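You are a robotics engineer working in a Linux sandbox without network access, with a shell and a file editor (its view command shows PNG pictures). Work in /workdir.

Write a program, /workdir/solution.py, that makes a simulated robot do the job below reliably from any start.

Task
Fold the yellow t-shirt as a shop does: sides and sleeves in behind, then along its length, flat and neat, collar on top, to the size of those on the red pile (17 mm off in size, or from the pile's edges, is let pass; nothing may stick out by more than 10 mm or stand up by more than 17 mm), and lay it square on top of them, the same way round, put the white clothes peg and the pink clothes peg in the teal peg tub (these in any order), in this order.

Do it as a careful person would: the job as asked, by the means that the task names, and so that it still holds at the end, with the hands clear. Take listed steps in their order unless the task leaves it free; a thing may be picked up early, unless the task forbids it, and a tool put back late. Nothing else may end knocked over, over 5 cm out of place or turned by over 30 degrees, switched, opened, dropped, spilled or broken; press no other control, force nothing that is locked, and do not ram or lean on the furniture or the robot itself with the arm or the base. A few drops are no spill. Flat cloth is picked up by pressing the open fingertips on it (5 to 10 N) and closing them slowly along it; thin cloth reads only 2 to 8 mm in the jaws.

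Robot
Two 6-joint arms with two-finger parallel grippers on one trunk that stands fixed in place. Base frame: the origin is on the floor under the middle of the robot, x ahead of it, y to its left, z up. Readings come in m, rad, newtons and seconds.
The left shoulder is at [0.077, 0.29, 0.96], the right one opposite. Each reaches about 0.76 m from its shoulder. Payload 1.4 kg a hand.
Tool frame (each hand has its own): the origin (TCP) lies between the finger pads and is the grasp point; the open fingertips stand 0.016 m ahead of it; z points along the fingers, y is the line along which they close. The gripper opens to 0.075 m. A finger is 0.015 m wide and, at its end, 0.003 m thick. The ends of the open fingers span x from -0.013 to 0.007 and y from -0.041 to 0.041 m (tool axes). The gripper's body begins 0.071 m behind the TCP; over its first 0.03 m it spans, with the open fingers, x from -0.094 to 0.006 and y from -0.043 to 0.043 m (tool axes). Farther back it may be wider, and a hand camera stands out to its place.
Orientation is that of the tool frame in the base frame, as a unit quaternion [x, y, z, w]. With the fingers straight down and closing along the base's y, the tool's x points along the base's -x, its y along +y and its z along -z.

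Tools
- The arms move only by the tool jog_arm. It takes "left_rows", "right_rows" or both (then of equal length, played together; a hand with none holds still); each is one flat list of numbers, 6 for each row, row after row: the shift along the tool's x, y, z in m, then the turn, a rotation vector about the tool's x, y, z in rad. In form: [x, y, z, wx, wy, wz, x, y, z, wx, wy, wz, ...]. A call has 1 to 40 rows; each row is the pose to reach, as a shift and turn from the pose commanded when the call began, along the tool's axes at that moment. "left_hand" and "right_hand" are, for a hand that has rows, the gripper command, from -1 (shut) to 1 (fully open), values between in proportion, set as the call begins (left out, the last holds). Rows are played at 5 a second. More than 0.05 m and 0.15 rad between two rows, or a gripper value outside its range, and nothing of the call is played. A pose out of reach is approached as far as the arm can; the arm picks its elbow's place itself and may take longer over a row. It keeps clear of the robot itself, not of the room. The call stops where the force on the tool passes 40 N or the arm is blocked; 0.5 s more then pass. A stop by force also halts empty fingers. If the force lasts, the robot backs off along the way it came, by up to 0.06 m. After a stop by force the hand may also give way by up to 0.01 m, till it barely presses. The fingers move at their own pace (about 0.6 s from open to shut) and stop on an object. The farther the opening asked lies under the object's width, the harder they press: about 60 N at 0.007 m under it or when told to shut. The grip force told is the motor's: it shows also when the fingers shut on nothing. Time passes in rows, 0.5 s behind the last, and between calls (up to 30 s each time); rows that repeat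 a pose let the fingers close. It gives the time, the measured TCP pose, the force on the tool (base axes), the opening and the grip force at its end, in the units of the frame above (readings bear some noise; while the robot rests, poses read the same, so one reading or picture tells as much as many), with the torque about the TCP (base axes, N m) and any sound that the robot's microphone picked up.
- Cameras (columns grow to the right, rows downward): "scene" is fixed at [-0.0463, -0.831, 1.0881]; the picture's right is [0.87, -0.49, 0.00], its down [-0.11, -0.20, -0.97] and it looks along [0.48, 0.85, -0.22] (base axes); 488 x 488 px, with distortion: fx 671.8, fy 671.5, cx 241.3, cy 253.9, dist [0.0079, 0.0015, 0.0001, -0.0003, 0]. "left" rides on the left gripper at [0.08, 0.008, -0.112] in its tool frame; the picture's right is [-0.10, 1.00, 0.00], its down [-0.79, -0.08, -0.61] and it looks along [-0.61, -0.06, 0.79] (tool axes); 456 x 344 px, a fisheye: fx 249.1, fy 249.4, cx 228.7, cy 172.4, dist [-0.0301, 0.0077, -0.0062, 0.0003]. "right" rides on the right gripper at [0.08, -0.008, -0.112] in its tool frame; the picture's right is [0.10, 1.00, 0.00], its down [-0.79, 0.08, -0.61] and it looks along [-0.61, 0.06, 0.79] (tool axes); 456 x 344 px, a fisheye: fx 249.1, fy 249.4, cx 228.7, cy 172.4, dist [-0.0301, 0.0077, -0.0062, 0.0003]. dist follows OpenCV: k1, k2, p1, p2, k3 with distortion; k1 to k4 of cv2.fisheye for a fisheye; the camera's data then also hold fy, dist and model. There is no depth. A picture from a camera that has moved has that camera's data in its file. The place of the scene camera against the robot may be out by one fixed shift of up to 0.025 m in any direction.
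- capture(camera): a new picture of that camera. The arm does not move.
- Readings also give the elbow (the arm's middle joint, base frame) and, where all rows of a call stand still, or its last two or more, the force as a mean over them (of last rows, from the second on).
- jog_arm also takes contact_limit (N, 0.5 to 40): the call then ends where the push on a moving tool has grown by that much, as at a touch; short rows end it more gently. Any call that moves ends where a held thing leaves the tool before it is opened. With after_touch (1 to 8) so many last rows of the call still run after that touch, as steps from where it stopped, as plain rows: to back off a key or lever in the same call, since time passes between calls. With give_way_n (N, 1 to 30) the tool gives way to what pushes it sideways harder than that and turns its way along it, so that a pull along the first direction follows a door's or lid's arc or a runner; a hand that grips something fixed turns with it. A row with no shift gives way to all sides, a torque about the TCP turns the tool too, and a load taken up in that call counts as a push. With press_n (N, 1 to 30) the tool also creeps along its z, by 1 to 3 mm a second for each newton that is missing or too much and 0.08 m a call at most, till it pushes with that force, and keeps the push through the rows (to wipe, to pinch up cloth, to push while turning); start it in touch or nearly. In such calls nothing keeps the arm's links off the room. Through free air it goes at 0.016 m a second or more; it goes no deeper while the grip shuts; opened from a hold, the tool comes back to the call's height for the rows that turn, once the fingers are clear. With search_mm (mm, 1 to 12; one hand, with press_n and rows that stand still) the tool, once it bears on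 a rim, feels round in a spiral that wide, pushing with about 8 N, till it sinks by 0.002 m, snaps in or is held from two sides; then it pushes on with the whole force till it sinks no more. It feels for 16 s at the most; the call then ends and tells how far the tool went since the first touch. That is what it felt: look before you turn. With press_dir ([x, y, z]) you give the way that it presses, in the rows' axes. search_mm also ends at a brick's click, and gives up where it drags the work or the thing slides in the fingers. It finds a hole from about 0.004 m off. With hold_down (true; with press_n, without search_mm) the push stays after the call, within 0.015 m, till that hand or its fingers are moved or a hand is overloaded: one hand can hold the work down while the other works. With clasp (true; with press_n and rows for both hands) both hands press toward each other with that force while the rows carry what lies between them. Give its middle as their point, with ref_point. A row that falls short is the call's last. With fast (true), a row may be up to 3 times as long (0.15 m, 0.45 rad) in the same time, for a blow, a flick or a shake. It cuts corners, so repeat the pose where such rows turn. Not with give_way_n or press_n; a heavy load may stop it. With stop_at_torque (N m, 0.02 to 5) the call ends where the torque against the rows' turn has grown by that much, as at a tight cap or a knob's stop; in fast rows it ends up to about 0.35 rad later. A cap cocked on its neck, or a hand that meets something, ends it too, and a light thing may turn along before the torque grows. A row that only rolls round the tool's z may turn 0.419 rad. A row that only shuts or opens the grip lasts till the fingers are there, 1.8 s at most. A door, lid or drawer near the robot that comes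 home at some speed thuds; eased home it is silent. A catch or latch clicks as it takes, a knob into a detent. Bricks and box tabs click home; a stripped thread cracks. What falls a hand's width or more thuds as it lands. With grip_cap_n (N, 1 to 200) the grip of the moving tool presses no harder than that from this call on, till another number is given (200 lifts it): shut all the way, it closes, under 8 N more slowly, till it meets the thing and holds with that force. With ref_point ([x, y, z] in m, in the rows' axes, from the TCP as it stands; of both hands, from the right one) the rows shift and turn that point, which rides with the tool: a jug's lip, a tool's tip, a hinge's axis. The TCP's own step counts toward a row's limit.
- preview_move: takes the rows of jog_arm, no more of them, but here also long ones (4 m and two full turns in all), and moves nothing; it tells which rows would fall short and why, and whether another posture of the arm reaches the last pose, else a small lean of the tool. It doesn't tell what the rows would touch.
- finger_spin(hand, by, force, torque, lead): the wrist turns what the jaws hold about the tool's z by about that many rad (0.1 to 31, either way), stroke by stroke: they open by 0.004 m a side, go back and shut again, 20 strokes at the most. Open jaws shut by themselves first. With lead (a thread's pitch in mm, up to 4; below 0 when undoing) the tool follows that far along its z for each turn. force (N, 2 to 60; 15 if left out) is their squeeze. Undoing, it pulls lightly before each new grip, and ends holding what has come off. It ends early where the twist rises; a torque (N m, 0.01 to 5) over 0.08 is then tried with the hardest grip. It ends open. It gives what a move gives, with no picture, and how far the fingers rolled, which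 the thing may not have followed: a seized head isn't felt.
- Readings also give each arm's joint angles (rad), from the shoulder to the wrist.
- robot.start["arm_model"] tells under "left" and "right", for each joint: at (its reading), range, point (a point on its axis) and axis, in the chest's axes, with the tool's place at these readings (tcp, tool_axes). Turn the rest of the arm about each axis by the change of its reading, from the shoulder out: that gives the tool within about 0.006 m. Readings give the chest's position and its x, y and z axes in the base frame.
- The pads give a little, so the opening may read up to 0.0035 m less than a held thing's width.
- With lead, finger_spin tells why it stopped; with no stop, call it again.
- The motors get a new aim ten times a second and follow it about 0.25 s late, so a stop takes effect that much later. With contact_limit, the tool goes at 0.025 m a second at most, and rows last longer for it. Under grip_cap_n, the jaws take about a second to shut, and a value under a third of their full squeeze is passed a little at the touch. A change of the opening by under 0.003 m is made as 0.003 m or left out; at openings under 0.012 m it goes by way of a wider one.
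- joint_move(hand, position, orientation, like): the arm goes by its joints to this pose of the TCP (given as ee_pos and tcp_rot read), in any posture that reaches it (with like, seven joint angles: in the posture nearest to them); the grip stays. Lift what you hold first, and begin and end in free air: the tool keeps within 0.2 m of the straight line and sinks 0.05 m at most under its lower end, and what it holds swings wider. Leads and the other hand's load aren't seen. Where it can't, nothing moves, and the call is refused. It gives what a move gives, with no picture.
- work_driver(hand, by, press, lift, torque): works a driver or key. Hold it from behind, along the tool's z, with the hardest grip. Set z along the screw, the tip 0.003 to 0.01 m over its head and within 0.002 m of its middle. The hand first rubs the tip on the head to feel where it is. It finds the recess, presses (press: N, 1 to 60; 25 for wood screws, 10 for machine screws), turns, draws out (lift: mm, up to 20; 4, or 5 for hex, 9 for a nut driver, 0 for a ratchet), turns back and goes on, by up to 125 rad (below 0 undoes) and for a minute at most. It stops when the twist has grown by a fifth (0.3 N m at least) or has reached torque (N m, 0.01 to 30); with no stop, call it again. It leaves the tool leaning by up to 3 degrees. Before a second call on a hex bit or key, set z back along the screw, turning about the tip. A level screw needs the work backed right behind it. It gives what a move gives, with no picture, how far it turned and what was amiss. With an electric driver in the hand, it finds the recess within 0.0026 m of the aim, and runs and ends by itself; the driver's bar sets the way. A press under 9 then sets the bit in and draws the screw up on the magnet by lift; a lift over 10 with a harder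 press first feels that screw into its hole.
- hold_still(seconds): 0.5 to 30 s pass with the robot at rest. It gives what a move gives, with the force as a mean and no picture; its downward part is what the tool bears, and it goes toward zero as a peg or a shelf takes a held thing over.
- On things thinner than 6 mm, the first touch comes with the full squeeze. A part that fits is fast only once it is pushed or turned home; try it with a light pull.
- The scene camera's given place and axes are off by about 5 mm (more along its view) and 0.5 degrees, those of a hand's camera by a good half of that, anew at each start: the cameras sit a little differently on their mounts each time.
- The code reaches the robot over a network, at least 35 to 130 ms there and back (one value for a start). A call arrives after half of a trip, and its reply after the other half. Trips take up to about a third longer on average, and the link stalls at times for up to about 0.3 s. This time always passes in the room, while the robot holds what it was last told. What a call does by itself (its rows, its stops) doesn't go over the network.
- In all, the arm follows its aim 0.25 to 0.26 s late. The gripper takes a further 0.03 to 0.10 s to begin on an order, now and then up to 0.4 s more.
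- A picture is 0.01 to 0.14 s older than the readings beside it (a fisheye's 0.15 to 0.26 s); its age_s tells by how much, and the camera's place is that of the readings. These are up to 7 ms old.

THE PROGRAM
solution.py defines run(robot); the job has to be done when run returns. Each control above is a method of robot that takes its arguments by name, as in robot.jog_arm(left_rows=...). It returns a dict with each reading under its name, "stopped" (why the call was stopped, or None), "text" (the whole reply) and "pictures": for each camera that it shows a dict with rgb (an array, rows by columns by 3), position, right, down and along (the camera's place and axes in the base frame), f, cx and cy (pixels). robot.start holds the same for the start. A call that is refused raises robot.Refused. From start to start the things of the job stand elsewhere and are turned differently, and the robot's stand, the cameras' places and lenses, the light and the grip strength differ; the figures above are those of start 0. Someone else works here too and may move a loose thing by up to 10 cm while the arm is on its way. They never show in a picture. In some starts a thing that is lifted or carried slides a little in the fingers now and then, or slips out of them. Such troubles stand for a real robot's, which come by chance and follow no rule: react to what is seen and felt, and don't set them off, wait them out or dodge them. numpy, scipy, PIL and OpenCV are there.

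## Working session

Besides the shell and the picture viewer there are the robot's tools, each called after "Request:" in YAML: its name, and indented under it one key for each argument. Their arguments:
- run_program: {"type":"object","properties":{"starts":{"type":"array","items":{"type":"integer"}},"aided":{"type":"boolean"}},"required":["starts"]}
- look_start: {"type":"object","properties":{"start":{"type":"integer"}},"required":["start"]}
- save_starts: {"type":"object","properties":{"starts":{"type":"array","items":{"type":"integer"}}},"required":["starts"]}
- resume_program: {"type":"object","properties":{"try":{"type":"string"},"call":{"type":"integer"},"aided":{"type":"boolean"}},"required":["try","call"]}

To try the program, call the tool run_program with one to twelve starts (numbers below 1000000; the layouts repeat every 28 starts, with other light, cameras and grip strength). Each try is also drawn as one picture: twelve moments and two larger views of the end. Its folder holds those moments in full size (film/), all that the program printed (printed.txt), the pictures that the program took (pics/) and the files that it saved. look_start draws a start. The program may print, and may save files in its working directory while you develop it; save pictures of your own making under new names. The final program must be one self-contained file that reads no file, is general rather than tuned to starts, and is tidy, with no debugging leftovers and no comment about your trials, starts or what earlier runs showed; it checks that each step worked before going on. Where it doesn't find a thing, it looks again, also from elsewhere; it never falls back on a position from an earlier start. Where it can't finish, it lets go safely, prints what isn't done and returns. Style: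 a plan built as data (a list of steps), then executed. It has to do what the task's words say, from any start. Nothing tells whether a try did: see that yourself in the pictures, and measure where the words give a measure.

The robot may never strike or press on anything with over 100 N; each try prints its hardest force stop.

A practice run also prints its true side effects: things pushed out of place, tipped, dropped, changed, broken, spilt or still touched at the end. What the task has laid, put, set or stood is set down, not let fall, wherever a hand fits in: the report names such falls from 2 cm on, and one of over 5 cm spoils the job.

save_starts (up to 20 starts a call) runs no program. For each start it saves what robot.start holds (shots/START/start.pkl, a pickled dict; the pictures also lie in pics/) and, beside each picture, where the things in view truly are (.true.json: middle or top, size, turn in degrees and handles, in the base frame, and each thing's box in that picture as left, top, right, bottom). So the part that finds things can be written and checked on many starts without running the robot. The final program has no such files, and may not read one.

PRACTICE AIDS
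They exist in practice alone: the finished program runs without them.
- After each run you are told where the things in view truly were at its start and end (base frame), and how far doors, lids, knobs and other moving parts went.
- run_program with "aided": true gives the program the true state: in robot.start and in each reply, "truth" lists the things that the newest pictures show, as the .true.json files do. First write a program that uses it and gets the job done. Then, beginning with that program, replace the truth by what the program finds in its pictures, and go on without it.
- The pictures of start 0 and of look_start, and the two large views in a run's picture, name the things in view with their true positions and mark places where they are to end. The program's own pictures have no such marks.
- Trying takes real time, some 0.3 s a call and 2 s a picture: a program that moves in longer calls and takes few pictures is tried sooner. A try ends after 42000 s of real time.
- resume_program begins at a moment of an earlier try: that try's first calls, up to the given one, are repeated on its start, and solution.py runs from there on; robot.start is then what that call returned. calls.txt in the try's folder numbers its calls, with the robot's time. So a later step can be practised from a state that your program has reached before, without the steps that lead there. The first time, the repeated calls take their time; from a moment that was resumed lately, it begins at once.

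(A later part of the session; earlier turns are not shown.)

```bash
cd /workdir && for f in dev/e1.py dev/e2.py dev/e3.py dev/e4.py dev/res.py dev/b.sh dev/v.sh dev/spyshirt.py dev/spyon.py dev/dry.py dev/mock.py dev/off.py; do echo "## $f"; cat $f; done
```

```text
## dev/e1.py
def wedge(arm, P, x, y, a, d, th=1.1, o=.05):
    c = heading(a)
    def at(depth, h, o): return station(P(x, y) + c * (depth + o / 2 * np.cos(th)), h + o / 2 * np.sin(th), a, .1, th, .1)
    S = [station(P(x + .02, y), .1, a, .3, 0), at(-.02, .03, o), at(-.02, .01, o), at(-.02, 0, o), at(-.018, 0, o)] + [at(u, 0, o) for u in np.linspace(-.01, d, 8)] + [at(d, 0, o / 2), at(d, 0.002, 0.004)]
    return S
def rows_way(S):
    x, y, h, cl, tw, le, ti = np.array(S).T; return Way(np.c_[x, y, TABLE + h], cl, tw, le, ti)
def climb(arm, y=0., d=.045, high=.06):
    P, Q = fo.packet.frame, sc.pile; x = fo.packet.size[0] / 2; a, b = P.turn + np.pi, P.turn + wrap(Q.turn - P.turn) + np.pi; H = PILE_HEIGHT
    W = wedge(arm, P, x, y, a, d); x -= d
    S = [W[-1], station(P(x + .005, y), .02, a, .15, 1.1, .2), station(Q(-.14, y), H + high, b, .15, 1.2, .2), station(Q(-.08, y), H + high - .01, b, .15, 1.2, .2), station(Q(-.035, y), H + .02, b, .15, 1.2, .2), station(Q(x + .005, y), H + .01, b, .15, 1.2, .2)]
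    w = ways_through({arm: S}, .018)[arm]; rest = np.c_[w.places - [0, 0, TABLE], w.closing, w.twist, w.lean, w.tilt]
    c = hands.plan([{arm: rows_way(np.r_[W, rest[1:]])}], 0.)
    k = HOLD_ROW; rig.rest(rig.other(arm))
    rig.play(c.part(np.r_[:TRANSIT_ROWS, k, k + 1]), {arm: .05})
    rig.play(c.part(np.r_[k + 2:k + 13]), push=np.r_[0, 0, [3] * 9]); shot('right'); L(arm.pose()[0] - c.ways[0].places[k + 12], arm.pose()[1][:, 2])
    rig.play(c.part([k + 13]), {arm: .025}); rig.play(c.part([k + 14] * 2), {arm: 0}); c.row = k + 14; shot('right'); L(arm.width)
    n = c.length - c.row; k = c.row
    for s in (.45, .65, .8): hands.follow(c, k + int(s * n)); shot()
    hands.follow(c); shot(); hands.let_go([arm], .025)
    sc.shirt = disc(Q.origin, .19); eyes.look(H + .015); stereo(Q.origin, .16, H)
def main():
    fo.measure(np.array([.476, .118]), -np.pi / 2, 0.); L('before climb'); climb(r)
## dev/e2.py
def roll(frame, held, inward, mirror, twist, rise, lean, end=.02):
    goal = np.array([2 * mirror - held[0], held[1]])
    return [station(frame(held + (goal - held) * s), h, frame.turn + inward * (1 - 2 * s), twist, -lean * s, t) for s, h, t in ((0, -.003, .8), (.03, .015, .8), (.3, rise, .6), (.7, rise, .3), (1, end, .15))]
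def second(d=.018, lean=1., rel=.016):
    sight, frame = fo.sight, fo.frame
    points = frame.local(sight.outline.points); edge = points[(points[:, 0] > 0.05) & (abs(points[:, 1] - 0.2) < 0.17)]; ff = np.polyfit(edge[:, 1], edge[:, 0], 1); L('first fold', np.polyval(ff, [0, .4]))
    m = lambda p: np.polyval(ff, p[1]) - .183 - .0135
    T = points[(points @ (-1.0, 0.1)).argmax()] + (d + .004) * heading(.1); H = points[points.sum(1).argmin()] + (d, .01)
    fo.move([ways_through({l: roll(frame, H, 0., m(H), .3, .035, lean, .015)}, .02)]); eyes.look()
    fo.move([ways_through({l: roll(frame, T, .6, m(T), .3, .07, lean, .025)}, .02)])
    sc.shirt = frame(list(itertools.product(np.linspace(-0.14, 0.13, 6), np.linspace(-0.03, 0.47, 10)))); fo.strip = Strip(eyes.look(.008).outline, frame)
def main():
    sc.shirt = disc(np.array([.5, .2]), .25); fo.sight = eyes.look(); fo.frame = fo.sight.pose(); fo.fold_first_side(); second()
## dev/e3.py
def sleeve(lean=1.):
    sight = eyes.look(); frame = sight.outline.find(COLLAR + SLOPES[-1] + SLEEVES[-1])[0]
    points = frame.local(sight.outline.points); edge = points[(points[:, 0] > 0.04) & (abs(points[:, 1] - 0.2) < 0.17)]; ff = np.polyfit(edge[:, 1], edge[:, 0], 1); L('first fold', np.polyval(ff, [0, .4]))
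    frame = Frame(frame(np.polyval(ff, 0.), 0.), frame.turn - ff[0]); points = frame.local(sight.outline.points)
    T = points[(points @ (-1.0, 0.1)).argmax()] + (.025, 0.)
    fo.move([ways_through({l: roll(frame, T, .6, -.183 - .0135, .3, .07, lean, .025)}, .02)]); frame = Frame(frame(-.092, 0), frame.turn)
    sc.shirt = frame(list(itertools.product(np.linspace(-0.14, 0.13, 6), np.linspace(-0.03, 0.47, 10)))); fo.strip = Strip(eyes.look(.008).outline, frame)
def collar(tow=.13, end=0.):
    strip, frame, S = fo.strip, fo.strip.frame, {}
    for arm, side in ((r, 1), (l, -1)):
        x = side * (strip.widths[1] / 2 - 0.017); top = strip.points[abs(strip.points[:, 0] - x) < 0.004, 1].max() - 0.018; L('top', top)
        S[arm] = [station(frame(x, y), h, frame.turn - ALONG - .7 * side * k, .25, lean, tilt) for y, h, k, lean, tilt in (
            (top, -.003, 1, 0, .8), (top + .015, .02, 1, 0, .8), (top + tow - .01, .07, 1, 0, .8), (top + tow - .04, .09, .6, 0, .8), (tow + .255, .09, -.4, -.3, .8), (tow + end + .09, .075, -1, -.7, .5), (tow + end, .022, -1, -1., .25))]
    c = fo.move([ways_through(S, .025)])
    fo.measure(frame(0, tow + .07), frame.turn + np.pi, 0.)
def main():
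    sc.shirt = disc(np.array([.46, .22]), .25); sleeve(); collar()
## dev/e4.py
watch(Hands, 'follow', lambda *a: (shot('left'), shot('right')))
def main():
    sc.shirt = disc(np.array([.5, .2]), .25); fo.sight = eyes.look(); fo.frame = fo.sight.pose(); fo.fold_first_side()
    g, f = fo.frame, sp.laid; P = g.local(fo.sight.outline.points); L(f.local(g.origin), wrap(g.turn - f.turn), np.array([P[abs(P[:,1]-y)<.004,0].max() for y in (.02,.1,.2,.3,.38)]))
## dev/res.py
exec(open('/workdir/dev/xlib.py').read().split('def height_map')[1].split('def packet')[0].join(['def height_map','']))
SHOTS = [0]
def shot(cam='scene'):
    SHOTS[0] += 1; save('shot%02d' % SHOTS[0], np.array(SPY.capture(camera=cam)['pictures'][cam]['rgb']))
def stereo(centre, radius, base=0., arm=None):
    V = list(rig.look_round(arm or rig.by_distance(centre)[0], disc(centre, radius), 3)); g = Grid(centre, radius * 1.15, .0015)
    H, S = height_map(V, g, base, base + .06); im = cv2.applyColorMap(((H - base) / .06 * 255).clip(0, 255).astype(np.uint8), cv2.COLORMAP_TURBO)[..., ::-1]
    im = im * Colours(top_view(V, g, base + .015)[0]).shirt[..., None]; save('look%02dh' % len(STORE), cv2.resize(im, (380, 380)))
    STORE[-1]['stereo'] = pack(V); pickle.dump(STORE, open('looks.pkl', 'wb'))
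def run(robot):
    global SPY, rig, sc, hands, eyes, pegs, sp, fo, l, r
    SPY = Spy(robot); rig = Rig(SPY); sc = Scene(rig); hands, eyes = Hands(rig, sc), Eyes(rig, sc); pegs = Pegs(rig, sc, hands); sp = Spreader(rig, sc, hands, eyes); fo = Folder(rig, sc, hands, eyes, sp); l, r = rig.arms
    if os.path.exists('/workdir/dev/scene/%d.pkl' % START):
        load_scene(sc, START)
        for a in rig.arms: rig.get_in_step(a, a.rest_joints())
    else: sc.explore(); keep_scene(sc)
    try: main()
    except Exception: L('CRASH', *[x.strip() for x in traceback.format_exc().split('\n') if '~~' not in x and '^^' not in x][-6:])
## dev/b.sh
cd /workdir; bash dev/build.sh dev/spyon.py dev/spyshirt.py dev/res.py "$@"
## dev/v.sh
# v.sh 'globs within last run' cols size [log lines]
cd /workdir; R=$(ls runs | sort -V | tail -n1); grep -v '!!' runs/$R/log.txt | tail -n ${4:-8} | cut -c1-400; grep '!!' runs/$R/log.txt | head -n1 | cut -c1-230; set -f; G=""; for g in $1; do G="$G $R/$g"; done; python3 dev/sheet.py "$G" $2 $3
## dev/spyshirt.py
STORE = []; MOST_LAYS = 8
def keys(sc):
    T = SPY.truth
    if 'yellow t-shirt' not in T: return None
    if 'folded red t-shirt' not in T: return None
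    if 'shift' not in vars(SPY):
        SPY.turn = np.mean([a.error[0] for a in sc.rig.arms]); SPY.shift = sc.pile.origin - rot_z(SPY.turn)[:2, :2] @ np.array(T['folded red t-shirt']['centre'][:2])
    t = T['yellow t-shirt']; return np.array(t['own_corners'] + [t['neck'], t['centre']]) @ rot_z(SPY.turn).T + np.r_[SPY.shift, -TABLE]
_tv = top_view
def top_view(views, grid, height):
    r = _tv(views, grid, height); top_view.last = (views, grid, height, r[0]); return r
NOTE = ['']
def _look(eyes, sight, *a):
    views, g, h, img = top_view.last; K = keys(eyes.scene); img = img.copy(); o = sight.outline
    STORE.append(dict(views=pack(views), K=K, c=o.centre, h=h, note=NOTE[0])); pickle.dump(STORE, open('looks.pkl', 'wb')); n = len(STORE)
    text = '%d/%d %s' % (START, n, NOTE[0])
    if K is not None:
        for i, k in enumerate(K[:5]):
            u = tuple(g.pixels(k).astype(int)); cv2.circle(img, u, 2, (255, 0, 0), -1); cv2.putText(img, 'hHsSn'[i], u, 0, .6, (255, 0, 0), 1)
        text += ' h%.0f' % (1000 * (SPY.truth['yellow t-shirt']['top_z'] - TABLE))
    mid = g.pixels((o.points.min(0) + o.points.max(0)) / 2); half = 190 if np.ptp(o.points, axis=0).max() > .33 else 120
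    img = cv2.resize(cv2.getRectSubPix(img.clip(0, 255).astype(np.uint8), (2 * half, 2 * half), tuple(mid.tolist())), (380, 380), interpolation=cv2.INTER_CUBIC)
    cv2.putText(img, text, (5, 20), 0, .7, (255, 255, 255), 2); save('look%02d' % n, img); L('look', n, NOTE[0], round(o.area, 3), o.centre)
watch(Eyes, 'look', _look)
watch(Sight, 'pose', lambda s, f: L('  pose', f.origin, round(f.turn % 6.283, 2), 'up' * bool(s.face_up(f)), [round(s.shows(p, f), 2).item() for p in (COLLAR, FLANKS[1], FLANKS[-1], BODY)]))
_moves = Spreader.moves
def _m(s, *a):
    for m in _moves(s, *a): NOTE[0] = m[0]; L(' try', m[0], *[g.place for g in m[1].values()]); yield m
Spreader.moves = _m
watch(Lay, 'ways', lambda s, r, g, f: L('  lay', f.origin, round(float(f.turn), 2)))
watch(Strip, '__init__', lambda s, r, *a: L('  strip', s.widths, s.length, s.bulge))
watch(Packet, '__init__', lambda s, r, *a: L('  packet', s.size, s.frame.origin, s.frame.turn))
def is_hem(s, sight, grip):
    K = keys(s.scene); d = norm(K[:5, :2] - grip.place); L('  end is', 'hHsSn'[d.argmin()], d.min()); return d.argmin() < 2
Spreader.is_hem = is_hem
Folder.order = lambda s, x: x if START // 28 % 2 == 0 else x[::-1]
MOST_FRESH_STARTS = 0
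_run, _plan = run, make_plan
def print(*a): L('PRINT', *a)
def make_plan(rig):
    plan = _plan(rig)
    for st in plan:
        def act(*a, st=st, f=st.action):
            L('STEP', st.name); NOTE[0] = f.__name__.replace('fold_', ''); f(*a)
            if f.__name__ in ('explore', 'clear_away'): keep_scene(getattr(f.__self__, 'scene', f.__self__))
        st.action = act
    return plan
def run(robot):
    global SPY
    SPY = Spy(robot)
    try: _run(SPY)
    except Exception: L('CRASH', traceback.format_exc()[-900:]); builtins.print('CRASH')
## dev/spyon.py
SPY = None
def L(*a): SPY.log(*a)
def watch(cls, name, tell):
    old = getattr(cls, name)
    def new(self, *a, **k):
        r = old(self, *a, **k); tell(self, r, *a, **k); return r
    setattr(cls, name, new)
def pack(V): return [(v.arm.side, v.rgb, v.position, v.axes, v.shut, v.q, v.way) for v in V]
def mm(arms): return [round(a.width * 1000, 1) for a in arms]
watch(Course, '__init__', lambda s, r, *a: (s.pinch or not s.sound) and L('  course', ''.join(a.side[0] for a in s.arms), s.length, round(s.cost), round(s.fault, 1)))
watch(Hands, 'pinch', lambda s, r, c, *a: L('  pinch', r, mm(c.arms), [((a.pose()[0] - w.places[HOLD_ROW]) * 1000).round().tolist() for a, w in zip(c.arms, c.ways)]))
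watch(Hands, 'follow', lambda s, r, c, *a: L('  follow', r, mm(c.arms), [((a.pose()[0] - w.places[-1]) * 1000).round().tolist() for a, w in zip(c.arms, c.ways)]))
watch(Rig, 'recover', lambda s, r, a: L('  RECOVER', a.side))
watch(Scene, 'locate', lambda s, r, n: L('  at', n, r.centre, round(r.turn, 2)))
def keep_scene(sc):
    sv = sc.survey; pickle.dump(dict(errors=[a.error for a in sc.rig.arms], table=sv.table, places=sv.places, heap=sc.shirt.mean(0), pile=(sc.pile.origin, sc.pile.turn), things={k: vars(b) for k, b in sc.things.items()}), open('/workdir/dev/scene/%d.pkl' % START, 'wb'))
def load_scene(sc, n):
    D = pickle.load(open('/workdir/dev/scene/%d.pkl' % n, 'rb')); sc.rig.left.error, sc.rig.right.error = D['errors']; sc.survey.table, sc.survey.places, sc.shirt = D['table'], D['places'], disc(D['heap'], .17)
    sc.pile = Frame(*D['pile']); sc.things = {k: Block(**b) for k, b in D['things'].items()}
## dev/dry.py
# whole solution.py (with hooks) against a fake robot with ideal cloth: python3 dev/dry.py layout [tail]
import os,sys,pickle
N=int(sys.argv[1]); os.makedirs('/tmp/dry_start%d'%N,exist_ok=True); os.chdir('/tmp/dry_start%d'%N)
exec(open('/workdir/solution.py').read())
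class R: start=pickle.load(open('/workdir/shots/0/start.pkl','rb')); Refused=KeyError
def keep_scene(sc): pass
def play(s,tracks,jaws=None,push=0.,settle=0):
    for a,t in tracks.items(): a.aim=a.read=a.command=np.array(t[-1]); a.in_step=True; a.width=.0065; s.commands(a,t,np.broadcast_to(push,len(t)))
    return True
Rig.play=play
HALF=[(0,0),(.159,0),(.159,.258),*CUFF,(.21,.343),(.173,.373),SHOULDER_END]+HALF_COLLAR; FULL=np.array(HALF+mirrored(HALF)); W={}
def explore(sc):
    load_scene(sc,N); W.update(P=cv2.convexHull(np.float32(disc(sc.shirt.mean(0),.1)))[:,0],up=None,sc=sc); [sc.things.pop(p,0) for p in PEGS]
    for a in sc.rig.arms: a.aim=a.rest_joints()
    SPY.truth={'yellow t-shirt':dict(own_corners=[[0,0,0]]*2+[[.4,.2,0]]*2,neck=[0,0,0],centre=[0,0,0],top_z=.75),'folded red t-shirt':dict(centre=[0,0,0],yaw=0)}
Scene.explore=explore
def clear_away(s,n): pass
Pegs.clear_away=Pegs.put_in_tub=clear_away; Scene.find_pile=lambda s: None
def snap(rig,arm):
    v=View(arm,None); g=Grid((.5,.2),.6,.001); im=np.zeros((g.size,g.size,3),np.uint8); im[:]=(70,90,125); cv2.fillPoly(im,[g.pixels(W['P']).round().astype(np.int32)],(180,140,30))
    if W['up'] is not None: cv2.circle(im,tuple(g.pixels(W['up']).astype(int)),25,(170,50,30),-1)
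    v.rgb=g.sample(im,v.ground(np.stack(np.meshgrid(np.arange(456),np.arange(344)),-1),W.get('h',.005))); v.rgb[300:,170:290]=60; return v
Rig.snap=snap
watch(Lay,'ways',lambda s,r,g,f,*a: W.update(lay=s,f=f))
def laid(hands,r,course,*a):
    f,lay,w=W['f'],W['lay'],course.ways; n=NOTE[0]; RECT=np.array([(-.094,-.115),(.094,-.115),(.094,.115),(-.094,.115)]); mid=np.mean([x.places[-1,:2] for x in w],0)
    if n in('any','end'): W.update(P=f(lay.rim.widened(.01)))
    elif n=='ends':
        g=Frame((0,0),f.turn+np.pi-.9); g=Frame(f(0,.5)-g(.159,0),g.turn); W.update(P=g(FULL[1:-4]))
    elif n=='side': W.update(P=f(FULL.clip(-1,[.15,1])),up=f(0,.283))
    elif n=='first_side': W.update(P=f(FULL.clip(-1,[.097,1])),up=None)
    elif n=='second_side': W.update(P=f(FULL.clip([-.09,-1],[.097,1])))
    else:
        g=Frame(mid+.075*f.up,f.turn+np.pi) if n=='length' else W['sc'].pile if n=='stack' else Frame(Frame(mid,w[0].closing[-1]-np.pi)(-.082,.015),w[0].closing[-1]-np.pi)
        W.update(P=g(RECT),up=g(0,-.04),h=.015+.042*(n=='stack'))
watch(Hands,'set_down',laid)
run(R); builtins.print(''.join(l[:170] for l in open('log.txt').readlines()[-int((sys.argv+[4])[2]):]))
## dev/mock.py
# dry run of the planning with ideal cloth: python3 dev/mock.py layouts...
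exec(open('/workdir/dev/off.py').read())
import time
MOST_LAYS=8
def play(s,tracks,jaws=None,push=0.,settle=0):
    for a,t in tracks.items(): a.aim=a.read=a.command=np.array(t[-1]); a.in_step=True; a.width=.006
    return True
Rig.play=play
LOG=[]
_c=Course.__init__
def ci(s,*a):
    _c(s,*a)
    if s.pinch: LOG.append(''.join(a.side[0] for a in s.arms)+('%.0f'%s.fault if s.sound else '!%.0f'%s.fault)); Course.last=s
Course.__init__=ci
HALF=[(0,0),(.159,0),(.159,.258),*CUFF,(.21,.343),(.173,.373),SHOULDER_END]+HALF_COLLAR
FULL=np.array(HALF+mirrored(HALF))
def sight_of(P,up=None):
    g=Grid(P.mean(0),.4,.0015); m=cv2.fillPoly(np.zeros((g.size,g.size),np.uint8),[g.pixels(P).round().astype(np.int32)],1)
    s=Sight.__new__(Sight); s.outline=Outline(m,g); s.print=np.zeros((0,2)) if up is None else np.tile(up,(1000,1)); return s
def report(n):
    print(n,' '.join(LOG),end=' | '); LOG.clear()
def fr(f): return '(%.2f %.2f %.0f)'%(*f.origin,np.degrees(f.turn))
if __name__=='__main__':
  for n in map(int,sys.argv[1:]):
    t=time.time(); sc=scene_of(n); rig=sc.rig; l,r=rig.arms; hands=Hands(rig,sc); eyes=Eyes(rig,sc); sp=Spreader(rig,sc,hands,eyes); fo=Folder(rig,sc,hands,eyes,sp); fo.order=lambda x:x
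    for p in PEGS: sc.things.pop(p,None)
    print('\n',n,end=': ')
    try:
        sp.hang({l:Grip(sc.shirt.mean(0),0,1)},one_hand_lay('left','left','right')); report('L'+fr(sp.laid))
        sp.hang({l:Grip(sp.laid(-.45,0),0,1)},one_hand_lay('left','right','left')); report('R'+fr(sp.laid)); f=sp.laid
        sp.hang({r:Grip(f(-.02,0),f.turn,.7),l:Grip(f(-.49,0),f.turn,.7)},diagonal_lay(.47)); report('C'+fr(sp.laid)); f=sp.laid
        sp.hang({r:Grip(f(-.28,.23),f.turn+.5,.4),l:Grip(f(0,.47),f.turn,.8)},side_lay((.125,.388),(.149,.01),BEFORE_FOLDING)); report('D'+fr(sp.laid)); f=sp.laid
        fo.frame,fo.sight=f,sight_of(f(FULL))
        shapes=iter([lambda:sp.laid(FULL.clip(-1,[.097,1])),lambda:sp.laid(FULL.clip([-.09,-1],[.097,1])),lambda:Frame(np.mean([w.places[-1,:2] for w in Course.last.ways],0),sp.laid.turn)(np.array([(-.094,-.04),(.094,-.04),(.094,.19),(-.094,.19)]))])
        eyes.look=lambda *a: sight_of(next(shapes)())
        fo.fold_first_side(); report('F'+fr(sp.laid)); fo.fold_second_side(); report('G'); fo.fold_length(); report('H'+fr(fo.packet.frame))
        if 'Stacker' in globals():
            exec(open('/workdir/dev/mock2.py').read())
    except Trouble as e: report('TROUBLE '+str(e))
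    print('%.0fs'%(time.time()-t),end='')
## dev/off.py
# offline access to the sources and to saved looks
import glob,pickle,os,sys
exec(''.join(open(f).read() for f in sorted(glob.glob('/workdir/src/[a-y]_*.py'))))
def save(name, img): cv2.imwrite('/workdir/pics/'+name + '.png', np.clip(img[..., ::-1], 0, 255).astype(np.uint8))
_S=pickle.load(open('/workdir/shots/0/start.pkl','rb'))
ARMS={s:Arm(s,_S) for s in ('left','right')}
def views_of(look):
    out=[]
    for t in look['views']:
        v=View(ARMS[t[0]],t[1]); v.position,v.axes,v.shut=t[2:5]; out.append(v)
    return out
def looks(run): return pickle.load(open(glob.glob('/workdir/runs/'+run.rstrip('/')+'/looks.pkl')[0],'rb'))
def survey_of(n):
    D=pickle.load(open('/workdir/dev/sv/%d.pkl'%n,'rb'))
    for s,e in zip(('left','right'),D['errors']): ARMS[s]=Arm(s,D['start']); ARMS[s].error=e
    return D
def tile(ims,cols):
    ims=list(ims)
    while len(ims)%cols: ims.append(0*ims[0])
    return np.vstack([np.hstack(ims[i:i+cols]) for i in range(0,len(ims),cols)])
class _Robot: start=_S
_RIG=[]
def scene_of(n):
    if not _RIG: _RIG.append(Rig(_Robot))
    sc=Scene(_RIG[0]); D = pickle.load(open('/workdir/dev/scene/%d.pkl' % n, 'rb')); sc.rig.left.error, sc.rig.right.error = D['errors']; sc.survey.table, sc.survey.places, sc.shirt = D['table'], D['places'], disc(D['heap'], .17)
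    sc.pile = Frame(*D['pile']); sc.things = {k: Block(**b) for k, b in D['things'].items()}
    for a in sc.rig.arms: a.aim=a.rest_joints()
    return sc
def draw_scene(sc,g):
    P=g.all_places(); im=np.zeros(P.shape[:2]+(3,),np.uint8); im[sc.survey.margin(P)>0]=(60,80,110)
    for k,b in list(sc.things.items())+[('t',TRUNK[0])]: im[b.gap(P)<0]={'pile':(190,50,50),'tub':(0,150,130)}.get(k,(130,130,130))
    for a in sc.rig.arms: cv2.circle(im,tuple(g.pixels(a.base).astype(int)),int(.65/g.cell),(0,160,0))
    return im
def sight_at(look,h=None):
    g=Grid(look['c'],.4,.0015); im,seen=top_view(views_of(look),g,look['h'] if h is None else h); c=Colours(im); s=Sight(Outline(ndimage.binary_opening(c.shirt&seen,iterations=2),g),c); s.im=im; s.g=g; return s
```

```bash
cd /workdir && ls dev/scene | tr '\n' ' '; cat dev/ed.py; cat dev/hooks.py; cat dev/build.sh dev/st.sh dev/rows.py
```

```text
0.pkl 1.pkl 11.pkl 12.pkl 13.pkl 14.pkl 15.pkl 16.pkl 17.pkl 18.pkl 19.pkl 2.pkl 20.pkl 21.pkl 22.pkl 24.pkl 25.pkl 26.pkl 29.pkl 3.pkl 32.pkl 38.pkl 4.pkl 40.pkl 48.pkl 5.pkl 52.pkl 54.pkl 6.pkl 8.pkl def sub(p,*pairs):
    import glob
    p=glob.glob('/workdir/'+p+'*')[0]; s=open(p).read()
    for a,b in zip(pairs[::2],pairs[1::2]):
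        if isinstance(a,tuple): i=s.index(a[0]); j=s.index(a[1],i) if a[1] else len(s); s=s[:i]+b+s[j:]
        else:
            assert a in s,(p,a); s=s.replace(a,b)
    open(p,'w').write(s)
import os, time, pickle, builtins, traceback
START = int(os.getcwd().split('start')[-1].split('_')[0]) if 'start' in os.getcwd() else -1
class Spy:
    def __init__(s, robot):
        s.r = robot; s.start = robot.start; s.Refused = robot.Refused; s.calls = 0
        if 'arm_model' not in s.start or s.start.get('time_s', 1) > 0:
            s.start = robot.hold_still(seconds=.5); s.start['pictures'] = {c: robot.capture(camera=c)['pictures'][c] for c in ('left', 'right')}; s.calls = 3
        s.last = s.start; s.truth = {}; s.t0 = time.time(); s.f = open('log.txt', 'w'); s.see(robot.start)
    def see(s, r):
        for t in r.get('truth', [])[::-1]:
            if 'centre' in t: s.truth[t['name']] = t
    def log(s, *a):
        builtins.print('[%.0f|%.0f|c%d]' % (time.time() - s.t0, s.last['time_s'], s.calls), *[np.round(x, 4 if isinstance(x, float) else 3).tolist() if isinstance(x, (np.ndarray, float)) else x for x in a], file=s.f, flush=True)
    def __getattr__(s, n):
        def f(**k):
            r = getattr(s.r, n)(**k); s.see(r); s.calls += 1
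            if 'time_s' in r:
                s.last = r
                extra = [l for l in r['text'].split('\n') if not l.startswith(('left_', 'right_', 'chest', 'time_s', 'stops so')) and 'joints allow' not in l]
                if extra or r['stopped']: s.log('   !!', n, r['stopped'], extra)
            return r
        return f
def save(name, img): cv2.imwrite(name + '.png', np.clip(img[..., ::-1], 0, 255).astype(np.uint8))
#!/bin/bash
# usage: build.sh extra files ; smoke-tests up to the first robot call
cd /workdir; cat src/[a-y]_*.py dev/hooks.py "$@" > solution.py; mkdir -p /tmp/sm_start0; cd /tmp/sm_start0
python3 - <<'P'
import runpy,pickle
class R:
    start=pickle.load(open('/workdir/shots/0/start.pkl','rb')); Refused=KeyError
    def __getattr__(s,n): print('smoke ok',n); raise SystemExit
runpy.run_path('/workdir/solution.py')['run'](R())
print(open('log.txt').read()[-900:])
P
#!/bin/bash
# one line per start of a run
cd /workdir; date; for r in $(ls -d runs/$1_* | sort -V); do echo "${r#*start}: $(grep -oP '\] look \d+ \K\S+' $r/log.txt | tr '\n' ' ')| $(grep -E 'PRINT|CRASH|Error' $r/log.txt | grep -v 'Not done' | cut -d' ' -f3- | cut -c1-90 | tr '\n' ';') stops $(grep -c '!!' $r/log.txt) $(tail -n1 $r/log.txt | cut -d' ' -f1)"; done
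# rows.py run size [first last] [starts..]: one row of looks per start
import sys,glob,cv2,numpy as np,re
run,sz=sys.argv[1],int(sys.argv[2]); a,b=(int(x) for x in (sys.argv[3:5] or (0,99))); only=sys.argv[5:]
R=sorted(glob.glob('/workdir/runs/%s_*'%run),key=lambda f:int(f.split('start')[-1])); rows=[]
for r in R:
    if only and r.split('start')[-1] not in only: continue
    rows.append([cv2.resize(cv2.imread(f),(sz,sz),interpolation=cv2.INTER_AREA) for f in sorted(glob.glob(r+'/look*.png'))[a:b]])
rows=[r for r in rows if r]; n=max(map(len,rows)); cv2.imwrite('/workdir/pics/tmp.png',np.vstack([np.hstack(r+[0*r[0]]*(n-len(r))) for r in rows]))
```

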